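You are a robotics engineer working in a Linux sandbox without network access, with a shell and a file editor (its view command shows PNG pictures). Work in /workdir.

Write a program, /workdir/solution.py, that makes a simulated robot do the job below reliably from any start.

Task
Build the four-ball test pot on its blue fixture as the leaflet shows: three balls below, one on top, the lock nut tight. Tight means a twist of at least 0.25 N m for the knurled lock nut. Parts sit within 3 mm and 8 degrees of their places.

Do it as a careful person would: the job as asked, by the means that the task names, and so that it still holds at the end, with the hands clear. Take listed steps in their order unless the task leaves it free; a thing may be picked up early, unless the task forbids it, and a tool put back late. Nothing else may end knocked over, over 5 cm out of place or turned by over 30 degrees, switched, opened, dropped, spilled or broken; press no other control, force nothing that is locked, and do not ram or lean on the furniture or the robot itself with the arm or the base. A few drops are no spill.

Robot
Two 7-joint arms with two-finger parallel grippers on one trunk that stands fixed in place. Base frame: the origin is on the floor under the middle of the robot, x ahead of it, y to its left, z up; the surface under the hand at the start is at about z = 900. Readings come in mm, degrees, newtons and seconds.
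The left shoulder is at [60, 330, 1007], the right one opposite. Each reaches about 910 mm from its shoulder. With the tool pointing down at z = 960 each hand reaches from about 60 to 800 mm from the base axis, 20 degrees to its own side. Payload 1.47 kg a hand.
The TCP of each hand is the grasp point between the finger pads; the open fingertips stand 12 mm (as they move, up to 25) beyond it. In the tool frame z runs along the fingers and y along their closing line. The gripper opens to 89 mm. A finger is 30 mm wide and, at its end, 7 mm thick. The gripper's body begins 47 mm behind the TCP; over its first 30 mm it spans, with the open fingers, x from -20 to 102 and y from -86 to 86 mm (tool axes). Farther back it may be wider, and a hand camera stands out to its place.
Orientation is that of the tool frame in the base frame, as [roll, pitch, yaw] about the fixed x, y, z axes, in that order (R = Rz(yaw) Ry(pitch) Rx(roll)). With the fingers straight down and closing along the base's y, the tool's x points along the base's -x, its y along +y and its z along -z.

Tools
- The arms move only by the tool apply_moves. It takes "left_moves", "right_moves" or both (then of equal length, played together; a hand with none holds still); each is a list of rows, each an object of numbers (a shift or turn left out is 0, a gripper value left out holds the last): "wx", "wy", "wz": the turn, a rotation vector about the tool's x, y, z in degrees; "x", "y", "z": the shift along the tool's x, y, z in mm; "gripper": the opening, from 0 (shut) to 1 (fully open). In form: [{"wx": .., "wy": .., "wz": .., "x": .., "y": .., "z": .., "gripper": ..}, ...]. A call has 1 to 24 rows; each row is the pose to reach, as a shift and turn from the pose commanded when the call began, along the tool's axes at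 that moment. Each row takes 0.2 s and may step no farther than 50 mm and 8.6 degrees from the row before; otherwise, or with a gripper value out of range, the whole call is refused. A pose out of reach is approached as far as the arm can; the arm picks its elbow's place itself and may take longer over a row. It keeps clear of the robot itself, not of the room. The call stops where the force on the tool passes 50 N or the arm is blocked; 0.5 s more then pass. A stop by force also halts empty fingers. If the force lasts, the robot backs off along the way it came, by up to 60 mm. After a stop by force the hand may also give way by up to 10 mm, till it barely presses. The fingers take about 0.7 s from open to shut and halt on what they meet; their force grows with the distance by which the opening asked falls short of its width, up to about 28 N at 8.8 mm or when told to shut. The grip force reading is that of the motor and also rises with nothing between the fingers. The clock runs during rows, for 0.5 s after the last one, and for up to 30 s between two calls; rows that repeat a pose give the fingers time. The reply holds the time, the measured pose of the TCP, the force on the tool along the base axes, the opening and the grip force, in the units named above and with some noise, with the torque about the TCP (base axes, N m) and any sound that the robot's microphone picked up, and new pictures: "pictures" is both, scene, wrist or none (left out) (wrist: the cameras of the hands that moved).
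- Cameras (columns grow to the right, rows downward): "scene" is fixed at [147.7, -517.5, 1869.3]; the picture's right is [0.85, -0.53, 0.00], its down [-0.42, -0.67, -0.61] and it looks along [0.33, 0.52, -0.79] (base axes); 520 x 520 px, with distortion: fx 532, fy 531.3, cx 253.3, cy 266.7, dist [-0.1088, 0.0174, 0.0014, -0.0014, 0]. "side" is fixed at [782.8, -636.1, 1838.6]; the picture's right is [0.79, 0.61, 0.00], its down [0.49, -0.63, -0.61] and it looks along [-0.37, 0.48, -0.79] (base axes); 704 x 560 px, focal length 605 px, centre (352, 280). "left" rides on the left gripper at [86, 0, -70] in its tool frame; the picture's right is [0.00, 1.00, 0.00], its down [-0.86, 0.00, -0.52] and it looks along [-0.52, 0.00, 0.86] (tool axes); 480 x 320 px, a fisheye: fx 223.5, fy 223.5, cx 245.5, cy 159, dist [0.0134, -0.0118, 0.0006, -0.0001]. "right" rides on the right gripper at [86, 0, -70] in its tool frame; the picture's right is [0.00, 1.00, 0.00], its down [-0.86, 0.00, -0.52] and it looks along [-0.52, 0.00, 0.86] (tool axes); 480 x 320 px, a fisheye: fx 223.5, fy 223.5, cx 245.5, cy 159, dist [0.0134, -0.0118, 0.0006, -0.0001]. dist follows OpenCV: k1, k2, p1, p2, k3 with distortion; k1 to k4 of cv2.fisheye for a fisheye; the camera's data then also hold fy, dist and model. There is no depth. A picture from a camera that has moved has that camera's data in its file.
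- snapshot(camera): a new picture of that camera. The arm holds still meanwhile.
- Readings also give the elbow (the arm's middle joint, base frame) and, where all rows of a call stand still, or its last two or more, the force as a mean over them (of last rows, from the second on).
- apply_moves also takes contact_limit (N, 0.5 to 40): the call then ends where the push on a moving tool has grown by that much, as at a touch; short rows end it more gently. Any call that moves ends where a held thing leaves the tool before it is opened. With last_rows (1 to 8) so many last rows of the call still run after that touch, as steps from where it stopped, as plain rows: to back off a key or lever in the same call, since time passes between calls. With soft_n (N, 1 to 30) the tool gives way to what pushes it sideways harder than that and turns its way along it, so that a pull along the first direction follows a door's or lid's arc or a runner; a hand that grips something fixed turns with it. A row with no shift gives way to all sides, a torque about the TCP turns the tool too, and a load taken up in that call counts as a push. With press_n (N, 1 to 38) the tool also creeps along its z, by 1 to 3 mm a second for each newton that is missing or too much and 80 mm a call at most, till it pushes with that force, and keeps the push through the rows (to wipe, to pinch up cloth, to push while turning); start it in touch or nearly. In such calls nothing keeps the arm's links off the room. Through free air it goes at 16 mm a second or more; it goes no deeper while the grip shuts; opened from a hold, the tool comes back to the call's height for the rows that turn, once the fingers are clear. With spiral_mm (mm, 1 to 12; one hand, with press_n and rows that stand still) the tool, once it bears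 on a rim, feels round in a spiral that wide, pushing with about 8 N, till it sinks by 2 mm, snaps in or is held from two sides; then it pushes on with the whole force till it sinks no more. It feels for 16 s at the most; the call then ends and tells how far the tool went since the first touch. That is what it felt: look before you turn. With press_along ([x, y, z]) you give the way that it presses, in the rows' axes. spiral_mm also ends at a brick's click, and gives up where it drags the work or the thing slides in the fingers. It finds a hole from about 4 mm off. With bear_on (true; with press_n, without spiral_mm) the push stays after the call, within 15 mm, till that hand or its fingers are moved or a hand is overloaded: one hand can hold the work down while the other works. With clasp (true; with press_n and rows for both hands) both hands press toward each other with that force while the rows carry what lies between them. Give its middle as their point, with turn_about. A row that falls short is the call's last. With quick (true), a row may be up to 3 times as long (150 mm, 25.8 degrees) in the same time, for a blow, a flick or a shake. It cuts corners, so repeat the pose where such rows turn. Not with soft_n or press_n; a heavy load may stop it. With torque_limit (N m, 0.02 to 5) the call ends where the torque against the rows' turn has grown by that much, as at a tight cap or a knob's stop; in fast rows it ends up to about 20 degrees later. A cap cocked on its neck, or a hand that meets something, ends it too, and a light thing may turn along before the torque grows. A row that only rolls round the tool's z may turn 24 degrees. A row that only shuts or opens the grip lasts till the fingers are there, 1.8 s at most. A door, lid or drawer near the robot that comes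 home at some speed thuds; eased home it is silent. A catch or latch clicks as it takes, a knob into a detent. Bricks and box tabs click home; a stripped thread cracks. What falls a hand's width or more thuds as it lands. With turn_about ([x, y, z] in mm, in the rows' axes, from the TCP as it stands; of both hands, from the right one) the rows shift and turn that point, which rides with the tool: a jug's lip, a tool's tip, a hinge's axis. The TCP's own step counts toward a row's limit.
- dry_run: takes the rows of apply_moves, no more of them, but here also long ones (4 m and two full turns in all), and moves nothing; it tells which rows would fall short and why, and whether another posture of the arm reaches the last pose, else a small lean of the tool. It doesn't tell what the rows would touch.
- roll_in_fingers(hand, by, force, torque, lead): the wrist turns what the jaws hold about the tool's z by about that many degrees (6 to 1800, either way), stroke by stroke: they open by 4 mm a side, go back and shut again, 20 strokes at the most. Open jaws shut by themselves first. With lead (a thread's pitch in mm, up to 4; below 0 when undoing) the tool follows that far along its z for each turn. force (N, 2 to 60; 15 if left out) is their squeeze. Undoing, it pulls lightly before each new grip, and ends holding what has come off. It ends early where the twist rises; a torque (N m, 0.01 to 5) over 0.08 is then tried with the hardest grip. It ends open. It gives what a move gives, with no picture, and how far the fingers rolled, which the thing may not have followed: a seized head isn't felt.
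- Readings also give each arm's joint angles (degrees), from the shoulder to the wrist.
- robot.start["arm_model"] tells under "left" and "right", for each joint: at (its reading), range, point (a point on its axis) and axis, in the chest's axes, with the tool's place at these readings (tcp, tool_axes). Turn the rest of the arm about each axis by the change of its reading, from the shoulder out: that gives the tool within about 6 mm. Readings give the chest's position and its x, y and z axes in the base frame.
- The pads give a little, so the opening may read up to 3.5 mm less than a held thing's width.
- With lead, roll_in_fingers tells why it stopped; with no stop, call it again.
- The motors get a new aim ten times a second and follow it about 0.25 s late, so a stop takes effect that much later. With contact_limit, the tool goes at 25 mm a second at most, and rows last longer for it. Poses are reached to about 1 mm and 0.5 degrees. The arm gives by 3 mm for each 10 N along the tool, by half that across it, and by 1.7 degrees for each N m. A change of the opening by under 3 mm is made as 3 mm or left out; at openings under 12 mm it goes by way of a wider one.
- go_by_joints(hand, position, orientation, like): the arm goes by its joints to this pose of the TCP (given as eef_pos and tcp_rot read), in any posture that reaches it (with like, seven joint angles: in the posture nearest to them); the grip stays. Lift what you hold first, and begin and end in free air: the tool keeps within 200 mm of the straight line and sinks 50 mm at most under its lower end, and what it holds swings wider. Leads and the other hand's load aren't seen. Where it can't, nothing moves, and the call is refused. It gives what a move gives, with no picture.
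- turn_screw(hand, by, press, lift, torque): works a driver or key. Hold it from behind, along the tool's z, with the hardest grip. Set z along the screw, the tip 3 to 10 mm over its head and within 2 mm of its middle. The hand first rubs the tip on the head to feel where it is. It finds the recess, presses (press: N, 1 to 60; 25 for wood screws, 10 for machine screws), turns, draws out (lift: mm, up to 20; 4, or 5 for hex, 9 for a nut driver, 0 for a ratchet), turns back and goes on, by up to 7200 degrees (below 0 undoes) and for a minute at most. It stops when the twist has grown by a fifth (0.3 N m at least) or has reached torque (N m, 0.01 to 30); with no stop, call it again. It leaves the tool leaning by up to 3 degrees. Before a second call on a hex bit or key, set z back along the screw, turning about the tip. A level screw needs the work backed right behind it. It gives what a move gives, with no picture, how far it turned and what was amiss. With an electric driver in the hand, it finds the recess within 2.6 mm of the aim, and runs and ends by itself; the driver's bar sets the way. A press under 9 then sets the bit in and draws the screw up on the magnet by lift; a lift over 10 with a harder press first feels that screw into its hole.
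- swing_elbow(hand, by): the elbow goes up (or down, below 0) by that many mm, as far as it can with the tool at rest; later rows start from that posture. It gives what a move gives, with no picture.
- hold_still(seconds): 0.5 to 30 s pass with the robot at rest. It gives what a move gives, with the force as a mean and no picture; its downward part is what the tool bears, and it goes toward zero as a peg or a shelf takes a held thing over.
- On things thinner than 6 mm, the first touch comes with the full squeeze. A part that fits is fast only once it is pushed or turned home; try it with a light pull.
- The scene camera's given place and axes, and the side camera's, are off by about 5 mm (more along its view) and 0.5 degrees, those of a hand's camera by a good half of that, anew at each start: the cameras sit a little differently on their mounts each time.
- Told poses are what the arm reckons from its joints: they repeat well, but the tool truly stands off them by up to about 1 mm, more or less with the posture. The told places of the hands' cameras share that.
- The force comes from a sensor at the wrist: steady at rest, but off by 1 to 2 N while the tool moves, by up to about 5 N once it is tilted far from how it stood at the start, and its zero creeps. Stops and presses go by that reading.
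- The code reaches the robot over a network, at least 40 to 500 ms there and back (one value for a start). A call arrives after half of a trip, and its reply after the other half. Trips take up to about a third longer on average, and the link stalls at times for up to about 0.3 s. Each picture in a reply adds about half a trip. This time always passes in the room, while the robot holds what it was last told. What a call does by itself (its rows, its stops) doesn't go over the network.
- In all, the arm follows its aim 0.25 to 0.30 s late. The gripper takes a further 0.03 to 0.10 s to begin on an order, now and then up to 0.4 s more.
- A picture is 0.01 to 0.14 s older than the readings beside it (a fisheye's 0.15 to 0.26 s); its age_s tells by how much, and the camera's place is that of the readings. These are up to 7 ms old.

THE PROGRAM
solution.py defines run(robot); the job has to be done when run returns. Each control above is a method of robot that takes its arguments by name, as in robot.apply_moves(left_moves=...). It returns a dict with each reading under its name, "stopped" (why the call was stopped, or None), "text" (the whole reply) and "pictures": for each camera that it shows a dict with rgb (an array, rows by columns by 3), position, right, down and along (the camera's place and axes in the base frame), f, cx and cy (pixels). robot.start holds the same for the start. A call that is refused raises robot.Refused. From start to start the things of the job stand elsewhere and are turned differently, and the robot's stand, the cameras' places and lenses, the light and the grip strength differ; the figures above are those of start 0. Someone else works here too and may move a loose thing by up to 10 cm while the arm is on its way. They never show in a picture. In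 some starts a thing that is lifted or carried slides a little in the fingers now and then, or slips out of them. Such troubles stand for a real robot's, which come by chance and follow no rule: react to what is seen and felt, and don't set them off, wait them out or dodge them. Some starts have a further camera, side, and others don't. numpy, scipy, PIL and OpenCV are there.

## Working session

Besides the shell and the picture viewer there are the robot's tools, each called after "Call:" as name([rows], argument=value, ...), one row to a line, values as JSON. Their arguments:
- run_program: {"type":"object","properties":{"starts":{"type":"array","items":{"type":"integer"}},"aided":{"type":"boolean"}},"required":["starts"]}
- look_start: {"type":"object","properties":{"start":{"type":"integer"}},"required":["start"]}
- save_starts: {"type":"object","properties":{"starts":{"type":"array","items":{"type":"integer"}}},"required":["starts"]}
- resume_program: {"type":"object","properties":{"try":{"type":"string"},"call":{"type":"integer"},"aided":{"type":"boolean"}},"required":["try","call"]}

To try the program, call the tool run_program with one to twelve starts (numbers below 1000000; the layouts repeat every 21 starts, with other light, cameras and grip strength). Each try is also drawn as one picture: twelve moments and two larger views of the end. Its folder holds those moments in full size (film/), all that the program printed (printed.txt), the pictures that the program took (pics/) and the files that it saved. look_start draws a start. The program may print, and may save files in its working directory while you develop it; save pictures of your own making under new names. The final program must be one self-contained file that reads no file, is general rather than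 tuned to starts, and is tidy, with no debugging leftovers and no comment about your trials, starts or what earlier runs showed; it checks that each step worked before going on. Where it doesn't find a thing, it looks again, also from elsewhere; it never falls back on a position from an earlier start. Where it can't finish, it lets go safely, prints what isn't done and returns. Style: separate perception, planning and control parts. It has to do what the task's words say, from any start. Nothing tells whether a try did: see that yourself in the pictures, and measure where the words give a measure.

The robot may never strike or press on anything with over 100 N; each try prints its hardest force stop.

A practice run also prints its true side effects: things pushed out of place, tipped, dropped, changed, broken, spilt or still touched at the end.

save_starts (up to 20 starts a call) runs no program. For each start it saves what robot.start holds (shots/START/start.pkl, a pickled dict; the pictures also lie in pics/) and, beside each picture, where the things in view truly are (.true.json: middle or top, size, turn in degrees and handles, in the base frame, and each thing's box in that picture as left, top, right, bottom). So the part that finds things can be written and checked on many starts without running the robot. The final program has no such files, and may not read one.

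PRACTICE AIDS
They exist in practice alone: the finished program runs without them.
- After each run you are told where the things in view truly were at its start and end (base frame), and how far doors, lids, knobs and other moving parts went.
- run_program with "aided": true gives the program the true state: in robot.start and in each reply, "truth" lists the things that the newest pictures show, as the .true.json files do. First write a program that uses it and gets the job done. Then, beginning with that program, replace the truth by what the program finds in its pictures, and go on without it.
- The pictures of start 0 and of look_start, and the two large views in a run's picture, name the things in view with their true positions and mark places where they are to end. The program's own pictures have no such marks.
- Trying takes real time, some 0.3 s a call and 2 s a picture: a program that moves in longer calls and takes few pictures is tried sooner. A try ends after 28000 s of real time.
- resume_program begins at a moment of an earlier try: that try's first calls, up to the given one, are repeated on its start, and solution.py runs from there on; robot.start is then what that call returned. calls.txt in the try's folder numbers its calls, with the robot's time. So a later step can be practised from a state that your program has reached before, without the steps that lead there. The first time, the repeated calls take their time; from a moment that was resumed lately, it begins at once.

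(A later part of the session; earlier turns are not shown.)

```bash
cd /workdir && cat src/e_scene.py
```

```text
# ======================================================================================
# Perception: what stands where
# ======================================================================================

def box_distance(points, frame, box):
    low, high = np.array(box[0::2]), np.array(box[1::2])
    beyond = np.abs(frame.local(points) - (low + high) / 2) - (high - low) / 2
    return np.linalg.norm(np.maximum(beyond, 0), axis=-1) + np.minimum(beyond.max(-1), 0)


def cylinder_distance(points, frame, radius, height):
    local = frame.local(points)
    out, over = np.hypot(local[..., 0], local[..., 1]) - radius, np.abs(local[..., 2] - height / 2) - height / 2
    return np.hypot(np.maximum(out, 0), np.maximum(over, 0)) + np.minimum(np.maximum(out, over), 0)


def leaflet_distance(points, frame):
    """Never more than the true distance to the wedge that the leaflet's stand fills."""
    x, y, z = np.moveaxis(frame.local(points), -1, 0)
    top, lean = leaflet_point(0, LEAFLET_LENGTH), np.radians(LEAFLET_LEAN)
    front, side = z * np.sin(lean) - y * np.cos(lean), np.abs(x) - LEAFLET_WIDTH / 2
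    section = np.maximum.reduce([front, z - top[2], y - LEAFLET_FOOT])
    return np.hypot(np.maximum(section, 0), np.maximum(side, 0)) + np.minimum(np.maximum(section, side), 0)


@dataclass(eq=False)
class Item:
    """A part and where it was last seen."""
    kind: Kind
    frame: Frame

    @property
    def middle(self):
        return self.frame.place((0, 0, self.kind.height / 2))

    def distance(self, points):
        if self.kind is BALL:
            return np.linalg.norm(points - self.middle, axis=-1) - BALL_R
        rims = {r: z for r, z in self.kind.outline[1:4:2] if r > 0}
        parts = [cylinder_distance(points, self.frame, r, z + 0.4) for r, z in rims.items()]
        if self.kind is POT:
            parts.append(box_distance(points, self.frame, HANDLE))
        return np.minimum.reduce(parts)


@dataclass
class Scene:
    """What is known of the table."""
    fixture: Frame = None
    leaflet: Frame = None
    board: Frame = None
    loose: list = field(default_factory=list)
    built: list = field(default_factory=list)
    failures: list = field(default_factory=list)    # tool frames of grasps that did not work

    def distance(self, points, skip=()):
        """From each point to the nearest thing on the table, the table itself aside."""
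        parts = [item.distance(points) for item in self.loose + self.built if item not in skip]
        if self.fixture:
            parts += [box_distance(points, self.fixture, (*PLATE, 0, PLATE_H + 0.4)),
                      box_distance(points, self.fixture, (*POSTS, 0, POSTS_H)),
                      cylinder_distance(points, self.fixture, PIN_R, PLATE_H + PIN_H + 1)]
        if self.board:
            parts += [box_distance(points, self.board, (*BOARD, 0, BOARD_PLATE_H)),
                      box_distance(points, self.board, (*BOARD_SEATS, 0, BOARD_H))]
        if self.leaflet:
            parts.append(leaflet_distance(points, self.leaflet) - 4)
        return np.minimum.reduce(parts + [np.full(points.shape[:-1], 500.0)])

    def is_solid(self, points):
        """Which points lie in the material of a thing on the table."""
        parts = [in_solid(item.kind, item.frame.local(points)) for item in self.loose + self.built]
        parts += [box_distance(points, item.frame, HANDLE) < 0 for item in self.loose + self.built if item.kind is POT]
        return np.any(parts + [replace(self, loose=[], built=[]).distance(points) < 0], axis=0)

    def relief(self, chart):
        """The height of the topmost surface over each cell of a chart."""
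        heights = np.full(chart.shape, TABLE_Z)
        for z in TABLE_Z + np.arange(1, 120, 2.0):
            heights[self.is_solid(chart.points(z))] = z + 1
        return heights

    def hiders(self, at):
        """The parts near this place, as they may hide a thing there."""
        return [(item.kind, item.frame) for item in self.loose + self.built if item.kind is not BALL and item.distance(at) < 45]

    def in_sight(self, eye, target, skip=()):
        """Whether nothing stands between."""
        return self.distance(np.linspace(eye, target, 40)[:-3], skip).min() > 1


@dataclass
class Load:
    """A part in the fingers; hold is its frame in the tool frame, and lean is the hand's when it sets it down."""
    kind: Kind
    hold: Frame
    lean: float

    def tool_for(self, frame):
        """The tool frame that brings the part to this frame."""
        return frame.carry(self.hold.inverse())


def locate_parts(views, scene, kinds, area=WORK_AREA):
    """Those of these parts that the views show upright on the table."""
    chart, options, found = Chart(views, *area, 1.5), [], []
    for kind in kinds:
        for votes, x, y in chart.peaks(part_votes(chart, kind, TABLE_Z), 3, 15):
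            near = views_of(views, (x, y, TABLE_Z + kind.height / 2), 4)
            frame, shown = fit_upright(near, kind, Frame.level(x, y), 2.5)
            if votes > 0.12 and shown > 0.27:
                options.append((votes * shown, Item(kind, with_handle(near, frame) if kind is POT else frame)))
    for _, item in sorted(options, key=lambda option: -option[0]):
        taken = replace(scene, loose=[other for other in scene.loose + found if other.kind is not BALL])
        if all(other.kind is not item.kind for other in found) and taken.distance(item.frame.at + (0, 0, 4)) > item.kind.radius - 6:
            found.append(item)
    return found


def spot_fallen(views, scene, kind, area):
    """Places where the part's colour shows and no known thing accounts for it, as (votes, middle)."""
    chart, spots = Chart(views, *area, 4.0), []
    for z in TABLE_Z + np.array([10, 24, 44, 64, 84]):
        points = chart.points(z)
        room = scene.distance(points)
        votes = chart.band(chart.colour(kind.colour, z) * (room > 2), 0, kind.radius + 2)
        spots += [(score, np.array([x, y, z])) for score, x, y in chart.peaks(votes * (z < TABLE_Z + 30 or room < 25), 4, 20)]
    best = []
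    for score, at in sorted(spots, key=lambda spot: -spot[0]):
        if score > 0.1 and all(np.linalg.norm((at - other)[:2]) > 18 for other in best):
            best.append(at)
    return best[:4]


def fit_fallen(views, scene, kind, near):
    """The part resting in any attitude about this place, as (score, item)."""
    chart, shifts, guesses = Chart.around(views, near, 64, 2.0), level_shifts(16, 2.0), []
    relief, hiders = scene.relief(chart), scene.hiders(near)
    for axes in attitudes():
        frame = Frame(near - axes[:, 2] * kind.height / 2, axes)
        points = frame.place(skin(kind, False)) + shifts[:, None]
        rows, cols = np.moveaxis(np.round((points[..., :2] - chart.low) / chart.step).astype(int), -1, 0)
        resting = shifts + np.outer((relief[rows, cols] - points[..., 2]).max(1), (0, 0, 1))
        shown = support(views, kind, frame, resting, doubt=60)
        guesses.append((shown.max(), frame.shifted(resting[np.argmax(shown)])))
    fits = [(1.15, fit_upright(views, kind, frame, 2, hiders)[0]) for _, frame in (guesses[0], guesses[-1])]
    fits += [(1.0, fit_freely(views, kind, frame, hiders)) for _, frame in sorted(guesses, key=lambda guess: -guess[0])[:10]]
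    score, frame = max(((favour * likeness(views, scene, kind, frame), frame) for favour, frame in fits), key=lambda fit: fit[0])
    if frame.tilt > 90 and kind in (DISC, COLLAR, CUP):
        frame = turned_over(kind, frame)
    if kind is CUP and hollowness(views, frame) < 0.05:
        frame = turned_over(kind, frame)
    return score, Item(kind, with_handle(views, frame) if kind is POT else frame)


def turned_over(kind, frame):
    return frame.carry(Frame(np.array([0, 0, kind.height]), turn_y(180)))


def hollowness(views, frame):
    """How much darker the cup's upper face is just inside its wall than on the wall and in the middle."""
    radii, dips = np.arange(4, 16.1, 0.5), []
    points = frame.place(toward(np.arange(0, 360, 10))[:, None] * radii[:, None] + (0, 0, CUP.height))
    for view in views:
        light = view.sample(view.light, view.project(points))
        light = ndimage.uniform_filter1d(light, 3, axis=0, mode="wrap")
        dip = np.minimum(light[:, radii < 7].mean(1), light[:, radii > 14].max(1)) - light[:, (radii > 7) & (radii <= 14)].min(1)
        dips.append(np.percentile(dip * view.sees(points).all(1), 75))
    return float(np.mean(dips))


def likeness(views, scene, kind, frame):
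    """How well the views bear out a part at this frame, by its edges and its colour."""
    edges = support(views, kind, frame, hiders=scene.hiders(frame.at), doubt=60)[0]
    return float(edges * np.sqrt(colour_support(views, kind, frame)) * (1 - scene.is_solid(frame.place(material(kind))).mean()) ** 2)


def locate_balls(views, scene, area=WORK_AREA):
    """What looks like loose balls, on the table or on top of a flat thing, as (votes, item), the likeliest first."""
    decks = [(scene.fixture.place((26, 0, 0)), 90, PLATE_H)] + [(scene.board.at, 80, BOARD_PLATE_H)] * bool(scene.board)
    decks += [(item.frame.at, 30, item.kind.height) for item in scene.loose if item.kind in (DISC, RING, COLLAR)]
    charts = [(Chart(views, *area, 1.5), 0.0)] + [(Chart.around(views, at, reach, 1.0), top) for at, reach, top in decks]
    options, found = [], []
    for chart, top in charts:
        for votes, x, y in chart.peaks(ball_votes(chart, TABLE_Z + top), 12 if top else 60, 8):
            foot = np.array([x, y, TABLE_Z + top])
            u, v, _ = scene.fixture.local(foot)
            borne = not top or scene.is_solid(foot - (0, 0, 2))
            if borne and scene.distance(foot + (0, 0, BALL_R)) > BALL_R - 2.5:
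                decoy = in_box(LABEL, 0)(u, v) or np.linalg.norm(np.subtract(SCREWS, (u, v)), axis=1).min() < 6
                options.append((votes * (0.3 if decoy else 1) * (0.2 + 0.8 * ramp(np.hypot(u, v), 620, 470)), foot))
    for votes, foot in sorted(options, key=lambda option: -option[0]):
        if votes > 0.04 and all(np.linalg.norm(foot[:2] - item.frame.at[:2]) > 10 for _, item in found):
            found.append((votes, Item(BALL, Frame(foot))))
    return found


def relocate_ball(view, guess, reach):
    shifts = level_shifts(reach, 0.5)
    middle = guess.at + (0, 0, BALL_R)
    circle = BALL_R * view.scale(middle) * toward(np.arange(0, 360, 20))[:, :2]
    core, rim, ground = (view.sample(view.mottle, view.project(middle + shifts)[:, None] + far * circle) for far in (0.25, 0.6, 1.7))
    inside = (core.mean(1) + 2 * rim.mean(1)) / 3
    rougher = inside / (inside + np.median(ground, axis=1) + 0.02)
    best = np.argmax(rougher ** 2 * (support([view], BALL, guess, shifts) + 0.2) * np.exp(-(shifts ** 2).sum(1) / 100))
    return guess.shifted(shifts[best]) if rougher[best] > 0.45 else None


def relocate(view, item, reach, hiders=()):
    """The part's frame if this close view shows it within reach of where it was, else None."""
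    if item.kind is BALL:
        return relocate_ball(view, item.frame, reach)
    frame, shown = fit_upright([view], item.kind, item.frame, reach, hiders)
    return frame if shown > 0.22 else None


def refit_load(view, load):
    """The load as this view shows it: it may have slid down between the fingers, and the pot may have swivelled."""
    held, slides = view.tool.carry(load.hold), np.arange(0, 12.1, 0.5)
    shown = support([view], load.kind, held, np.outer(slides, (0, 0, -1))) * (1 - 0.01 * slides)
    slide = slides[np.argmax(shown)]
    if slide >= 2.5 and shown.max() > max(0.25, 1.2 * shown[0]):
        held = held.raised(-slide)
    return replace(load, hold=view.tool.inverse().carry(with_handle([view], held, 12) if load.kind is POT else held))


def is_seated(view, item, beneath):
    """Whether the view shows the part in its place on those beneath it."""
    hiders = [(other.kind, other.frame) for other in beneath if other.kind is not BALL]
    frame, shown = fit_upright([view], item.kind, item.frame, 3, hiders)
    swivel = wrap(with_handle([view], frame, 60).yaw - frame.yaw) if item.kind is POT else 0
    return shown > 0.27 and colour_support([view], item.kind, frame) > 0.25 and abs(swivel) < 6


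def chuck_lean(view, seat):
    """The level vector toward which the seated chuck leans, as long as its lean in degrees."""
    frame_of = lambda lean: Frame(seat, Rotation.from_rotvec((-lean[1], lean[0], 0), degrees=True).as_matrix())
    hiders = [(NUT, Frame(seat - (0, 0, 25)))]
    rough = max(level_shifts(9, 1.0)[:, :2], key=lambda lean: support([view], CHUCK, frame_of(lean), hiders=hiders)[0])
    return align([view], CHUCK, frame_of, rough, 2.0, (2.0, 1.5), hiders)


def locate_bedded(view, fixture):
    """The frames of the balls in the cup: light spots on its black floor."""
    feet = fixture.place(level_shifts(TRIO_R + 1.5, 0.5) + (0, 0, TRIO_Z))
    middles, spot = feet + (0, 0, 1.5 * BALL_R), level_shifts(4.5, 1.0)[:, :2]
    pixels = view.project(middles)[:, None] + spot * view.scale(middles)[:, None, None]
    light, found = view.sample(ramp(view.light, -1.1, -0.3) * view.clear, pixels).mean(1), []
    while light.max() > 0.4:
        found.append(Frame(feet[np.argmax(light)]))
        light[np.linalg.norm(feet - found[-1].at, axis=1) < 9] = 0
    return found


def take_stock(views, scene, area):
    """The loose parts, with those in this area brought up to date from the views."""
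    inside = lambda item: np.all((item.frame.at[:2] > area[0]) & (item.frame.at[:2] < area[1]))
    charted = (np.subtract(area[0], 35), np.add(area[1], 35))
    elsewhere = [item for item in scene.loose if not inside(item)]
    known = [item.kind for item in elsewhere + scene.built]
    parts = locate_parts(views, replace(scene, loose=elsewhere), [kind for kind in TURNED_PARTS if kind not in known], charted)
    parts += [item for item in scene.loose if item.kind not in known + [BALL] + [other.kind for other in parts]]
    balls = [item for votes, item in locate_balls(views, replace(scene, loose=elsewhere + parts), charted) if votes > 0.25]
    return elsewhere + parts + balls[:4 - known.count(BALL)]
```

```bash
cd /workdir && cat src/f_plan.py src/g_grasp.py
```

```text
# ======================================================================================
# Planning
# ======================================================================================

class Trouble(Exception):
    """A step went otherwise than planned; at is where a new look may tell more."""

    def __init__(self, message, at=None):
        super().__init__(message)
        self.at = at


def hand_frame(at, azimuth, lean=0.0):
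    """The tool pointing down with its camera side toward azimuth, and its fingers leaning that way."""
    return Frame(np.array(at, float), turn_z(azimuth) @ np.diag([1.0, -1.0, -1.0]) @ turn_y(lean))


def hand_angles(tool):
    """The azimuth and lean of a tool frame."""
    azimuth = heading(tool.axes[:, 1]) + 90
    return azimuth, float(np.degrees(np.arctan2(tool.axes[:, 2] @ toward(azimuth), -tool.axes[2, 2])))


class Kinematics:
    """One arm's joints, from the model that the robot gives."""

    MAX_TWIST = 150.0       # how far the camera side may turn from pointing away from the shoulder
    LEAST_BEND = 35.0       # of the elbow

    def __init__(self, start, hand):
        model = start["arm_model"][hand]
        chest = Frame(np.array(start["chest position"], float), np.array(start["chest axes"], float).T)
        self.rest, self.limits = np.array(model["at"]), np.array(model["range"])
        self.points, self.axes = chest.place(model["point"]), np.array(model["axis"]) @ chest.axes.T
        self.axes /= np.linalg.norm(self.axes, axis=1, keepdims=True)
        self.tcp = chest.place(model["tcp"])
        self.tool_axes = Rotation.from_matrix(chest.axes @ np.array(model["tool_axes"]).T).as_matrix()
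        self.shoulder, self.sense = self.points[0], np.sign(self.axes[0, 2])

    def outward(self, at):
        return heading(np.asarray(at)[:2] - self.shoulder[:2])

    def twist(self, tool):
        return wrap(hand_angles(tool)[0] - self.outward(tool.at))

    def forward(self, joints):
        """For rows of joint angles: TCPs, tool axes, and a point and the direction of each joint's axis."""
        turn, shift = np.tile(np.eye(3), (len(joints), 1, 1)), np.zeros((len(joints), 3))
        points, axes = [], []
        for i in range(7):
            points.append(turn @ self.points[i] + shift)
            axes.append(turn @ self.axes[i])
            turn = turn @ Rotation.from_rotvec(np.outer(joints[:, i] - self.rest[i], self.axes[i]), degrees=True).as_matrix()
            shift = points[-1] - turn @ self.points[i]
        return turn @ self.tcp + shift, turn @ self.tool_axes, np.stack(points, 1), np.stack(axes, 1)

    def inverse(self, tools):
        """Elbow-up joint angles for these tool frames, and which of them are reached."""
        at, axes = np.array([tool.at for tool in tools]), np.array([tool.axes for tool in tools])
        twists = np.array([self.twist(tool) for tool in tools])
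        joints = np.tile([0, 15, 0, 90, 0, 70, 0.0], (len(tools), 1))
        joints[:, 0], joints[:, 6] = [self.sense * self.outward(p) for p in at], -self.sense * twists
        for step in range(32):
            tcp, turned, points, pivots = self.forward(joints)
            miss = np.hstack([(at - tcp) / 300, Rotation.from_matrix(axes @ turned.transpose(0, 2, 1)).as_rotvec()])
            effect = np.concatenate([np.cross(pivots, tcp[:, None] - points) / 300, pivots], 2)
            upright = np.diag([0, 0, 3e-3, 0, 1e-3, 0, 0]) * (step < 22)
            change = np.linalg.solve(effect @ effect.transpose(0, 2, 1) + upright + 1e-3 * np.eye(7),
                                     effect @ miss[..., None] - (np.radians(joints) @ upright)[..., None])
            joints = np.clip(joints + np.clip(np.degrees(change[..., 0]), -15, 15), *(self.limits + (6, -6)).T)
            joints[:, 3] = np.clip(joints[:, 3], self.LEAST_BEND, 158)
        return joints, (np.linalg.norm(miss, axis=1) < 1e-3) & (np.abs(twists) <= self.MAX_TWIST) & (joints[:, 5] > 8)

    def between(self, start, goal, pace=40.0, turn_pace=8.0):
        """Tool frames along the straight way, turning the way round that the wrist allows."""
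        (_, lean0), (_, lean1) = hand_angles(start), hand_angles(goal)
        azimuth0, azimuth1 = (self.outward(tool.at) + self.twist(tool) for tool in (start, goal))
        if abs(wrap(azimuth1 - azimuth0)) < 15:
            azimuth1 = azimuth0 + wrap(azimuth1 - azimuth0)
        count = max(np.linalg.norm(goal.at - start.at) / pace, np.hypot(azimuth1 - azimuth0, lean1 - lean0) / turn_pace)
        return [hand_frame(start.at + share * (goal.at - start.at), azimuth0 + share * (azimuth1 - azimuth0),
                           lean0 + share * (lean1 - lean0))
                for share in np.linspace(0, 1, int(np.ceil(max(count, 1))) + 1)[1:]]

    def swing(self, joints0, joints1):
        """Tool frames along the way that the joints take from one posture to another."""
        count = int(np.abs(np.subtract(joints1, joints0))[:6].max() / 1.5 + abs(joints1[6] - joints0[6]) / 12) + 2
        tcp, axes, _, _ = self.forward(np.linspace(joints0, joints1, count))
        return [Frame(at, turned) for at, turned in zip(tcp, axes)]


def box_skin(box, spacing):
    grids = [np.linspace(a, b, int(np.ceil((b - a) / spacing)) + 1) for a, b in zip(box[0::2], box[1::2])]
    points = np.array(list(product(*grids)))
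    return points[np.any((points == box[0::2]) | (points == box[1::2]), axis=1)]


@lru_cache(maxsize=None)
def hand_skin(gap):
    """Points on the hand in the tool frame, and the room that each needs beyond the asked margin."""
    skins = [box_skin(box, 5 if i < 2 else 10 if i < 8 else 24) for i, box in enumerate(hand_boxes(gap))]
    return np.vstack(skins), np.concatenate([np.full(len(skin), 0 if i < 4 else 5) for i, skin in enumerate(skins)])


def clearance(scene, tools, gap, load=None, skip=(), table=True):
    """For each tool frame, the least room between the hand with its load and the things on the table."""
    points, extra = hand_skin(round(gap))
    if load:
        held = load.hold.place(skin(load.kind))
        points, extra = np.vstack([points, held]), np.concatenate([extra, np.zeros(len(held))])
    placed = np.array([tool.place(points) for tool in tools])
    room = scene.distance(placed, skip)
    if table:
        room = np.minimum(room, placed[..., 2] - TABLE_Z)
    return (room - extra).min(1)


def arm_is_clear(scene, kinematics, joints):
    """For rows of joint angles: whether wrist and forearm keep off the leaflet."""
    _, _, points, _ = kinematics.forward(joints)
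    return scene.distance(np.linspace(points[:, 5], points[:, 3], 8)).min(0) > 70


def first_feasible(scene, kinematics, tools, gap, margin, wanted=lambda tool: True):
    """The first of these tool frames that the arm reaches with room to spare, or None."""
    for first in range(0, len(tools), 60):
        batch = tools[first:first + 60]
        joints, reached = kinematics.inverse(batch)
        for tool, good in zip(batch, reached & arm_is_clear(scene, kinematics, joints)):
            if good and wanted(tool) and clearance(scene, [tool], gap)[0] > margin:
                return tool
    return None


def plan_view(scene, kinematics, target, azimuth, distance, floor, strict=1.0, slant=0.0):
    """A tool frame from which the open hand's camera sees the target, from about this far and this slant.

    The camera side points toward azimuth as nearly as strict asks; the TCP stays above floor.
    """
    options = []
    for turn, lean, down, side, far in product((0, -25, 25, -50, 50, -90, 90), (0, 15, 30, 45), (-20, -5, 8),
                                               (0, -20, 20), (1, 1.25, 1.6, 2)):
        tool = hand_frame((0, 0, 0), azimuth + turn, lean)
        ray = tool.axes @ Rotation.from_euler("xy", (side, -CAMERA_LEAN - down), degrees=True).apply((0, 0, 1))
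        tool = tool.shifted(target - far * distance * ray - tool.axes @ CAMERA_AT)
        askew = abs(np.degrees(np.arccos(-ray[2])) - slant)
        if tool.at[2] >= floor:
            options.append((strict * abs(turn) + 100 * (far - 1) + askew + 0.3 * abs(side) + 0.5 * lean, tool))
    tools = [tool for _, tool in sorted(options, key=lambda option: option[0])]
    bare = replace(scene, loose=[], built=[], fixture=None, board=None)
    return first_feasible(scene, kinematics, tools, FULL_GAP, 20, lambda tool: bare.in_sight(tool.place(CAMERA_AT), target))


def plan_rise(kinematics, tool, height):
    """The tool frame this much higher, leaned as far as it takes for the arm to reach it; or None."""
    azimuth, lean = hand_angles(tool)
    tools = [hand_frame(tool.raised(height).at, azimuth, lean + more) for more in (0, 5, -5, 10, -10, 15, -15, 22, -22)]
    return next(compress(tools, kinematics.inverse(tools)[1]), None)


def plan_route(scene, kinematics, start, joints, goal, gap, load=None):
    """Legs (tool frame, joint angles or None for a straight line) from start to goal, as low as is safe."""
    ends = clearance(scene, [start, goal], gap, load)
    far = start.distance(goal) > 90 or Rotation.from_matrix(start.axes.T @ goal.axes).magnitude() > np.radians(25)
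    by_joints = far and load is None

    def backed_off(tool, height, pull):
        rise = max(height - tool.at[2], 0)
        return tool.shifted(np.array([0, 0, rise]) - pull * max(rise, 40) * toward(kinematics.outward(tool.at)))

    def line_is_free(a, b, need):
        tools = kinematics.between(a, b, 12.0)
        return clearance(scene, tools, gap, load).min() >= need and kinematics.inverse(tools[::3] + [b])[1].all()

    lowest, highest = sorted((start.at[2], goal.at[2]))
    heights = [lowest] + [highest + lift for lift in (0, 20, 45, 80, 130, 200, 270)]
    for height, pull0, pull1 in sorted(product(heights, (0, 0.6, 2), (0, 0.6, 2)), key=lambda way: way[0] + 70 * sum(way[1:])):
        up, over = backed_off(start, height, pull0), backed_off(goal, height, pull1)
        need = 22 if by_joints else 12 if far else min(8, ends.min() - 1)
        (_, posture), reached = kinematics.inverse([up, over])
        if not reached[1] or not (reached[0] or np.allclose(up.at, start.at)):
            continue
        if by_joints:
            before = joints if np.allclose(up.at, start.at) else posture_near(kinematics, joints, up)
            if clearance(scene, kinematics.swing(before, posture), gap).min() < need:
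                continue
        elif not line_is_free(up, over, need):
            continue
        legs = [(start, up, min(8, ends[0] - 1)), (over, goal, min(8, ends[1] - 1))]
        if all(np.allclose(a.at, b.at) or line_is_free(a, b, room) for a, b, room in legs):
            route = [(up, None)] if not np.allclose(up.at, start.at) else []
            route.append((over, posture if by_joints else None))
            return route + ([(goal, None)] if not np.allclose(over.at, goal.at) else [])
    raise Trouble("no free way for the hand")


def posture_near(kinematics, joints, tool):
    """About the posture that the arm has after going straight from these joint angles to the tool frame."""
    joints = np.array([joints], float)
    for _ in range(12):
        tcp, turned, points, pivots = kinematics.forward(joints)
        miss = np.hstack([(tool.at - tcp[0]) / 300, Rotation.from_matrix(tool.axes @ turned[0].T).as_rotvec()])
        effect = np.hstack([np.cross(pivots[0], tcp[0] - points[0]) / 300, pivots[0]])
        joints += np.degrees(np.linalg.solve(effect @ effect.T + 1e-3 * np.eye(7), effect @ miss)).clip(-8, 8)
    return joints[0]


HOVER = 30.0            # how far above a grasp the hand stops to look, at least
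SEAT_LEANS = (0, 5, 10)
LEAST_LEAN, MOST_LEAN = -40, 50     # beyond these the camera or the hand's body meets the table


@dataclass
class Grasp:
    """A way to take a part: with which hand, how it will sit in the fingers, and how wide they open."""
    hand: str
    load: Load
    axes: np.ndarray    # of the part's frame as it lies; a round part's are turned to suit the hand
    gap: float
    cost: float

    def tool(self, frame):
        return self.load.tool_for(Frame(frame.at, self.axes))

    def hover(self, frame):
        return self.tool(frame).raised(headroom(self.load, self.tool(frame)))


def fingertip_corners(gap):
    return corners((-FINGER_HALF_WIDTH, FINGER_HALF_WIDTH, 0, 0, fingertip(gap), fingertip(gap)))[::4]


def headroom(load, tool):
    """How far the fingers have to rise from this grip to be well clear of the part."""
    top, tips = tool.carry(load.hold).place(skin(load.kind, False)), tool.place(fingertip_corners(2 * load.kind.radius))
    return max(HOVER, top[:, 2].max() - tips[:, 2].min() + 12)


def planned_load(kind, lean, offset=0, spin=0, edge=None):
    """An upright part between leaning fingers; their ends cross its axis at the height edge, offset along their width.

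    Without edge, their lowest corner is at the part's grip height.
    """
    if edge is None:
        edge = kind.grip_height + (FINGER_HALF_WIDTH + offset) * np.sin(np.radians(lean))
    tool = hand_frame((0, 0, 0), 0, lean)
    tool = tool.shifted(np.array([0, 0, edge]) - tool.axes @ (offset, 0, fingertip(2 * kind.radius)))
    return Load(kind, tool.inverse().carry(Frame.level(0, 0, 0, spin)), lean)


def resting(load, at, azimuth):
    """The load's frame when a hand with this azimuth has set it down with its middle over this place."""
    item = Item(load.kind, hand_frame((0, 0, 0), azimuth, load.lean).carry(load.hold))
    return item.frame.shifted(at - (*item.middle[:2], item.frame.place(skin(load.kind))[:, 2].min()))


def reachable(scene, kinematics, *series):
    """For lists of tool frames of equal length: at which indices the arm reaches all of them."""
    joints, reached = kinematics.inverse([tool for tools in series for tool in tools])
    return (reached & arm_is_clear(scene, kinematics, joints)).reshape(len(series), -1).all(0)


def room_for(scene, grasp, item):
    """The least room round the open hand on its way down to the part, and the same with the table aside."""
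    tool, hover = grasp.tool(item.frame), grasp.hover(item.frame)
    skip = [item] * (item.kind is not POT)
    return (clearance(scene, [tool.raised(2), tool.raised(12), hover], grasp.gap, skip=skip).min(),
            clearance(scene, [tool.raised(2), hover], grasp.gap, skip=skip, table=False).min())


def times_failed(scene, tool):
    return sum(tool.distance(other) < 25 and abs(tool.axes[:, 1] @ other.axes[:, 1]) > 0.9 for other in scene.failures)


def plan_grasps(scene, hand, kinematics, item, lean):
    """For an upright part: the grasps with this lean that the arm reaches and that leave room, the best first."""
    kind, outward, options = item.kind, kinematics.outward(item.frame.at), []
    azimuths = item.frame.yaw + np.array([0, 180, -20, 20, -40, 40, 160, 200, 140, 220]) if kind is POT else outward + np.arange(-135, 136, 15)
    for azimuth, offset, slack in product(azimuths, (0, -8, 8) if lean == 0 else (-9,), (18, 11)):
        yaw = item.frame.yaw if kind is POT else azimuth
        cost = 0.04 * abs(wrap(azimuth - outward)) + 0.08 * abs(wrap(azimuth - yaw)) + 0.6 * abs(offset) + (18 - slack)
        options.append(Grasp(hand, planned_load(kind, lean, offset, yaw - azimuth), turn_z(yaw), 2 * kind.radius + slack, cost))
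    good = reachable(scene, kinematics, *([pose(grasp, item.frame) for grasp in options] for pose in (Grasp.tool, Grasp.hover)))
    grasps = []
    for grasp in compress(options, good):
        room, beside = room_for(scene, grasp, item)
        if room > 3:
            seen = scene.in_sight(grasp.hover(item.frame).place(CAMERA_AT), item.middle, [item])
            extra = 3 * max(9 - beside, 0) + 30 * (not seen) + 25 * times_failed(scene, grasp.tool(item.frame))
            grasps.append(replace(grasp, cost=grasp.cost + extra))
    return sorted(grasps, key=lambda grasp: grasp.cost)


@lru_cache(maxsize=None)
def plan_holds(kind, lean, set_lean):
    """Ways to hold a part at this lean to its axis that let the hand set it down, as (cost, offset, edge)."""
    band = np.outer(np.arange(0.5, kind.outline[1][1], 0.5), (0, 0, 1)) if kind is not BALL else np.array([[0, 0, BALL_R]] * 24)
    tip, holds = fingertip(2 * kind.radius), []
    for offset, edge in product(np.arange(-12, 13, 3), np.arange(-1, kind.outline[1][1] + 2, 1.5)):
        load = replace(planned_load(kind, lean, offset, 0, edge), lean=set_lean)
        x, _, z = load.hold.place(band).T
        contact = 0.5 * np.sum((np.abs(x) < FINGER_HALF_WIDTH - 2) & (z < tip - 0.5 - 1.5 * (kind is BALL)) & (z > tip - 30))
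        tool = load.tool_for(resting(load, np.zeros(3), 0))
        sunk = 1.5 - tool.place(fingertip_corners(2 * kind.radius))[:, 2].min()
        if contact >= 4 and sunk < 5 and tool.place(hand_skin(FULL_GAP)[0][-900:])[:, 2].min() > -2:
            holds.append((40 / min(contact, 16) + 3 * max(sunk, 0) + 0.2 * abs(offset), offset, edge))
    return sorted(holds)


def plan_any_grasp(scene, arms, item):
    """The best grasp with which either hand can set a part down as nearly upright as it gets, or None.

    The fingers close along a level diameter; changing the hand's lean then turns the part about that line.
    """
    kind, axis, options = item.kind, item.frame.axes[:, 2], []
    ways = [(azimuth, lean) for azimuth in heading(axis) + np.arange(0, 360, 15) for lean in range(LEAST_LEAN, MOST_LEAN + 1, 5)
            if abs(axis @ toward(azimuth + 90)) < 0.12]
    tools = [hand_frame(item.middle, *way) for way in ways]
    tools = [tool.shifted(-15 * tool.axes[:, 2]) for tool in tools]
    for hand, kinematics in arms.items():
        good = reachable(scene, kinematics, tools, [tool.raised(HOVER + 10) for tool in tools])
        for (azimuth, lean), tool in compress(zip(ways, tools), good):
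            tilt = np.degrees(np.arctan2(axis @ toward(azimuth), axis[2]))
            axes = turn_z(azimuth) @ turn_y(tilt)
            spin = heading(item.frame.axes[:, 0] @ axes) if kind is POT else 0
            effort = (0.15 * abs(lean) + 0.03 * abs(kinematics.twist(tool)) + 25 * times_failed(scene, tool)
                      + 0.02 * np.linalg.norm(tool.at - kinematics.shoulder))
            for rest, penalty in ((0, 0), (5, 6), (-5, 6), (10, 15), (-10, 15), (90, 80), (-90, 80)):
                set_lean = wrap(5 * round(tilt / 5) + lean - rest)
                if LEAST_LEAN <= set_lean <= MOST_LEAN and abs(rest) < abs(tilt) + 15:
                    for cost, offset, edge in plan_holds(kind, wrap(set_lean + rest), set_lean):
                        options.append((cost + effort + penalty + 0.05 * abs(set_lean), hand, axes @ turn_z(spin),
                                        (tilt + lean, offset, spin, edge), set_lean))
    return first_with_room(scene, arms, item, sorted(options, key=lambda option: option[0]))


def first_with_room(scene, arms, item, options):
    """Of plan_any_grasp's options, the first that the arm reaches and that leaves the most room that can be had."""
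    width = 2 * item.kind.radius
    for slack, margin in ((16, 3.0), (10, 2.5), (7, 1.2)):
        tips = hand_skin(round(width + slack))[0][:200]
        for first in range(0, len(options), 200):
            grasps = [Grasp(hand, replace(planned_load(item.kind, *hold), lean=lean), axes, width + slack, cost)
                      for cost, hand, axes, hold, lean in options[first:first + 200]]
            placed = np.array([grasp.tool(item.frame).place(tips) for grasp in grasps])
            room = np.minimum(scene.distance(placed, [item] * (item.kind is not POT)), placed[..., 2] - TABLE_Z + 1.5).min(1)
            for grasp in compress(grasps, room > margin):
                tools = [grasp.tool(item.frame)], [grasp.hover(item.frame)]
                if room_for(scene, grasp, item)[0] > margin - 1 and reachable(scene, arms[grasp.hand], *tools)[0]:
                    return grasp
    return None


def plan_setting(scene, kinematics, load, frames, above):
    """The first of these frames of the load at which the hand can set it down, coming from so far above; or None."""
    tools = [load.tool_for(frame) for frame in frames]
    for frame, tool in compress(zip(frames, tools), reachable(scene, kinematics, tools, [tool.raised(above) for tool in tools])):
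        if clearance(scene, [tool, tool.raised(above)], 2 * load.kind.radius + 12, load, table=False).min() > 8:
            return frame
    return None


def azimuths_at(kinematics, at):
    return [kinematics.outward(at) + turn for turn in sorted(range(-135, 136, 15), key=abs)]


def seat_setting(scene, kinematics, load, step, fixture):
    """plan_setting for a step's seat."""
    at = fixture.place(step.seat) + (0, 0, step.drop)
    frames = [Frame(at, turn_z(yaw)) for yaw in ([fixture.yaw] if step.kind is POT else azimuths_at(kinematics, at))]
    return plan_setting(replace(scene, built=[], fixture=None), kinematics, load, frames, step.approach)


def plan_direct(scene, arms, item, step):
    """The best grasp with which one hand brings the part to its seat, or None."""
    rest, best = replace(scene, loose=[other for other in scene.loose if other is not item]), None
    for lean, (hand, kinematics) in product(SEAT_LEANS, arms.items()):
        extra = 2.0 * lean + 0.01 * np.linalg.norm(item.frame.at - kinematics.shoulder)
        if best and best.cost < extra:
            continue
        for grasp in plan_grasps(scene, hand, kinematics, item, lean)[:12 if item.kind is POT else 2]:
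            if seat_setting(rest, kinematics, grasp.load, step, scene.fixture):
                if not best or grasp.cost + extra < best.cost:
                    best = replace(grasp, cost=grasp.cost + extra)
                break
    return best


def plan_spot(scene, arms, hand, load, near, step=None):
    """A free place on the table where the hand can set its load down, and from which it gets to the step's seat."""
    spots = np.array([(x, y, TABLE_Z) for x in np.arange(340, 721, 20.0) for y in np.arange(-360, 361, 20.0)])
    room = scene.distance(spots + (0, 0, 5)) - load.kind.radius
    stretch = np.max([np.linalg.norm(spots - kinematics.shoulder, axis=1) for kinematics in arms.values()], axis=0)
    cost = np.linalg.norm(spots - near, axis=1) + 4 * np.maximum(60 - room, 0) + 2 * np.maximum(stretch - 660, 0)
    fallback = None
    for at in spots[np.argsort(cost)][room[np.argsort(cost)] > 20][:60]:
        frames = [resting(load, at, azimuth) for azimuth in azimuths_at(arms[hand], at)]
        for some in (frames[i:i + 2] for i in range(0, len(frames), 2)) if load.kind is POT else (frames,):
            frame = plan_setting(scene, arms[hand], load, some, HOVER + 10)
            if frame:
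                item, fallback = Item(load.kind, frame), fallback or frame
                if not step or frame.tilt > 3 or plan_direct(replace(scene, loose=scene.loose + [item]), arms, item, step):
                    return frame
    if not fallback:
        raise Trouble(f"no free place for the {load.kind.name}")
    return fallback


def plan_turning(scene, kinematics, item):
    """Tool frames (above, at) for upright fingers round a part on the fixture, or None."""
    load, at = planned_load(item.kind, 0), item.frame.at
    frames = [Frame(at, turn_z(azimuth)) for azimuth in azimuths_at(kinematics, at)]
    frame = plan_setting(replace(scene, built=[], fixture=None), kinematics, load, frames, 0)
    above = frame and plan_rise(kinematics, load.tool_for(frame), headroom(load, load.tool_for(frame)))
    return (above, load.tool_for(frame)) if above else None


def plan_nudge(scene, kinematics, seat, way):
    """A tool frame that has the open fingers round the seated chuck's shoulder, closing about along this way; or None."""
    options = sorted(product((0, -15, 15, -30, 30, -45, 45), (90, -90), (0, 5, 10, 20, 30)), key=lambda o: abs(o[0]) + o[2])
    tools = [planned_load(CHUCK, lean).tool_for(Frame(seat + (0, 0, 4 - 0.2 * lean), turn_z(heading(way) + side + turn)))
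             for turn, side, lean in options]
    return next(compress(tools, reachable(scene, kinematics, tools, [tool.raised(HOVER + 5) for tool in tools])), None)


def plan_touch(scene, kinematics, at, azimuth):
    """A tool frame that has the shut fingertips at this point, or None."""
    tools = [hand_frame(at, azimuth + turn, lean) for lean in (0, 5, 10, 15) for turn in (0, -45, 45, -90, 90)]
    tools = [tool.shifted(-fingertip(0) * tool.axes[:, 2]) for tool in tools]
    good = reachable(scene, kinematics, tools, [tool.raised(15) for tool in tools])
    return next(compress(tools, good), None)


def plan_ball_seat(fixture, bedded):
    """The step for the next lower ball: clear of those in the cup, and near one of the leaflet's three places."""
    angles = np.arange(-180, 180, 3.0)
    seats = TRIO_R * toward(angles) + (0, 0, TRIO_Z)
    room = np.min([np.linalg.norm(fixture.place(seats) - ball.at, axis=1) for ball in bedded] + [0 * angles + 13.6], axis=0)
    off = np.abs(wrap(np.subtract.outer(angles, TRIO_ANGLES))).min(1)
    return replace(LOWER_BALL, seat=tuple(seats[np.argmax(room - 0.005 * off)]))


def trio_error(fixture, bedded):
    """By how much the three lower balls are turned from the leaflet's places."""
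    feet = fixture.local([ball.at for ball in bedded])
    thrice = [toward(3 * (heading(foot) - TRIO_ANGLES[0])) for foot in feet - feet.mean(0)]
    return heading(np.sum(thrice, axis=0)) / 3
```

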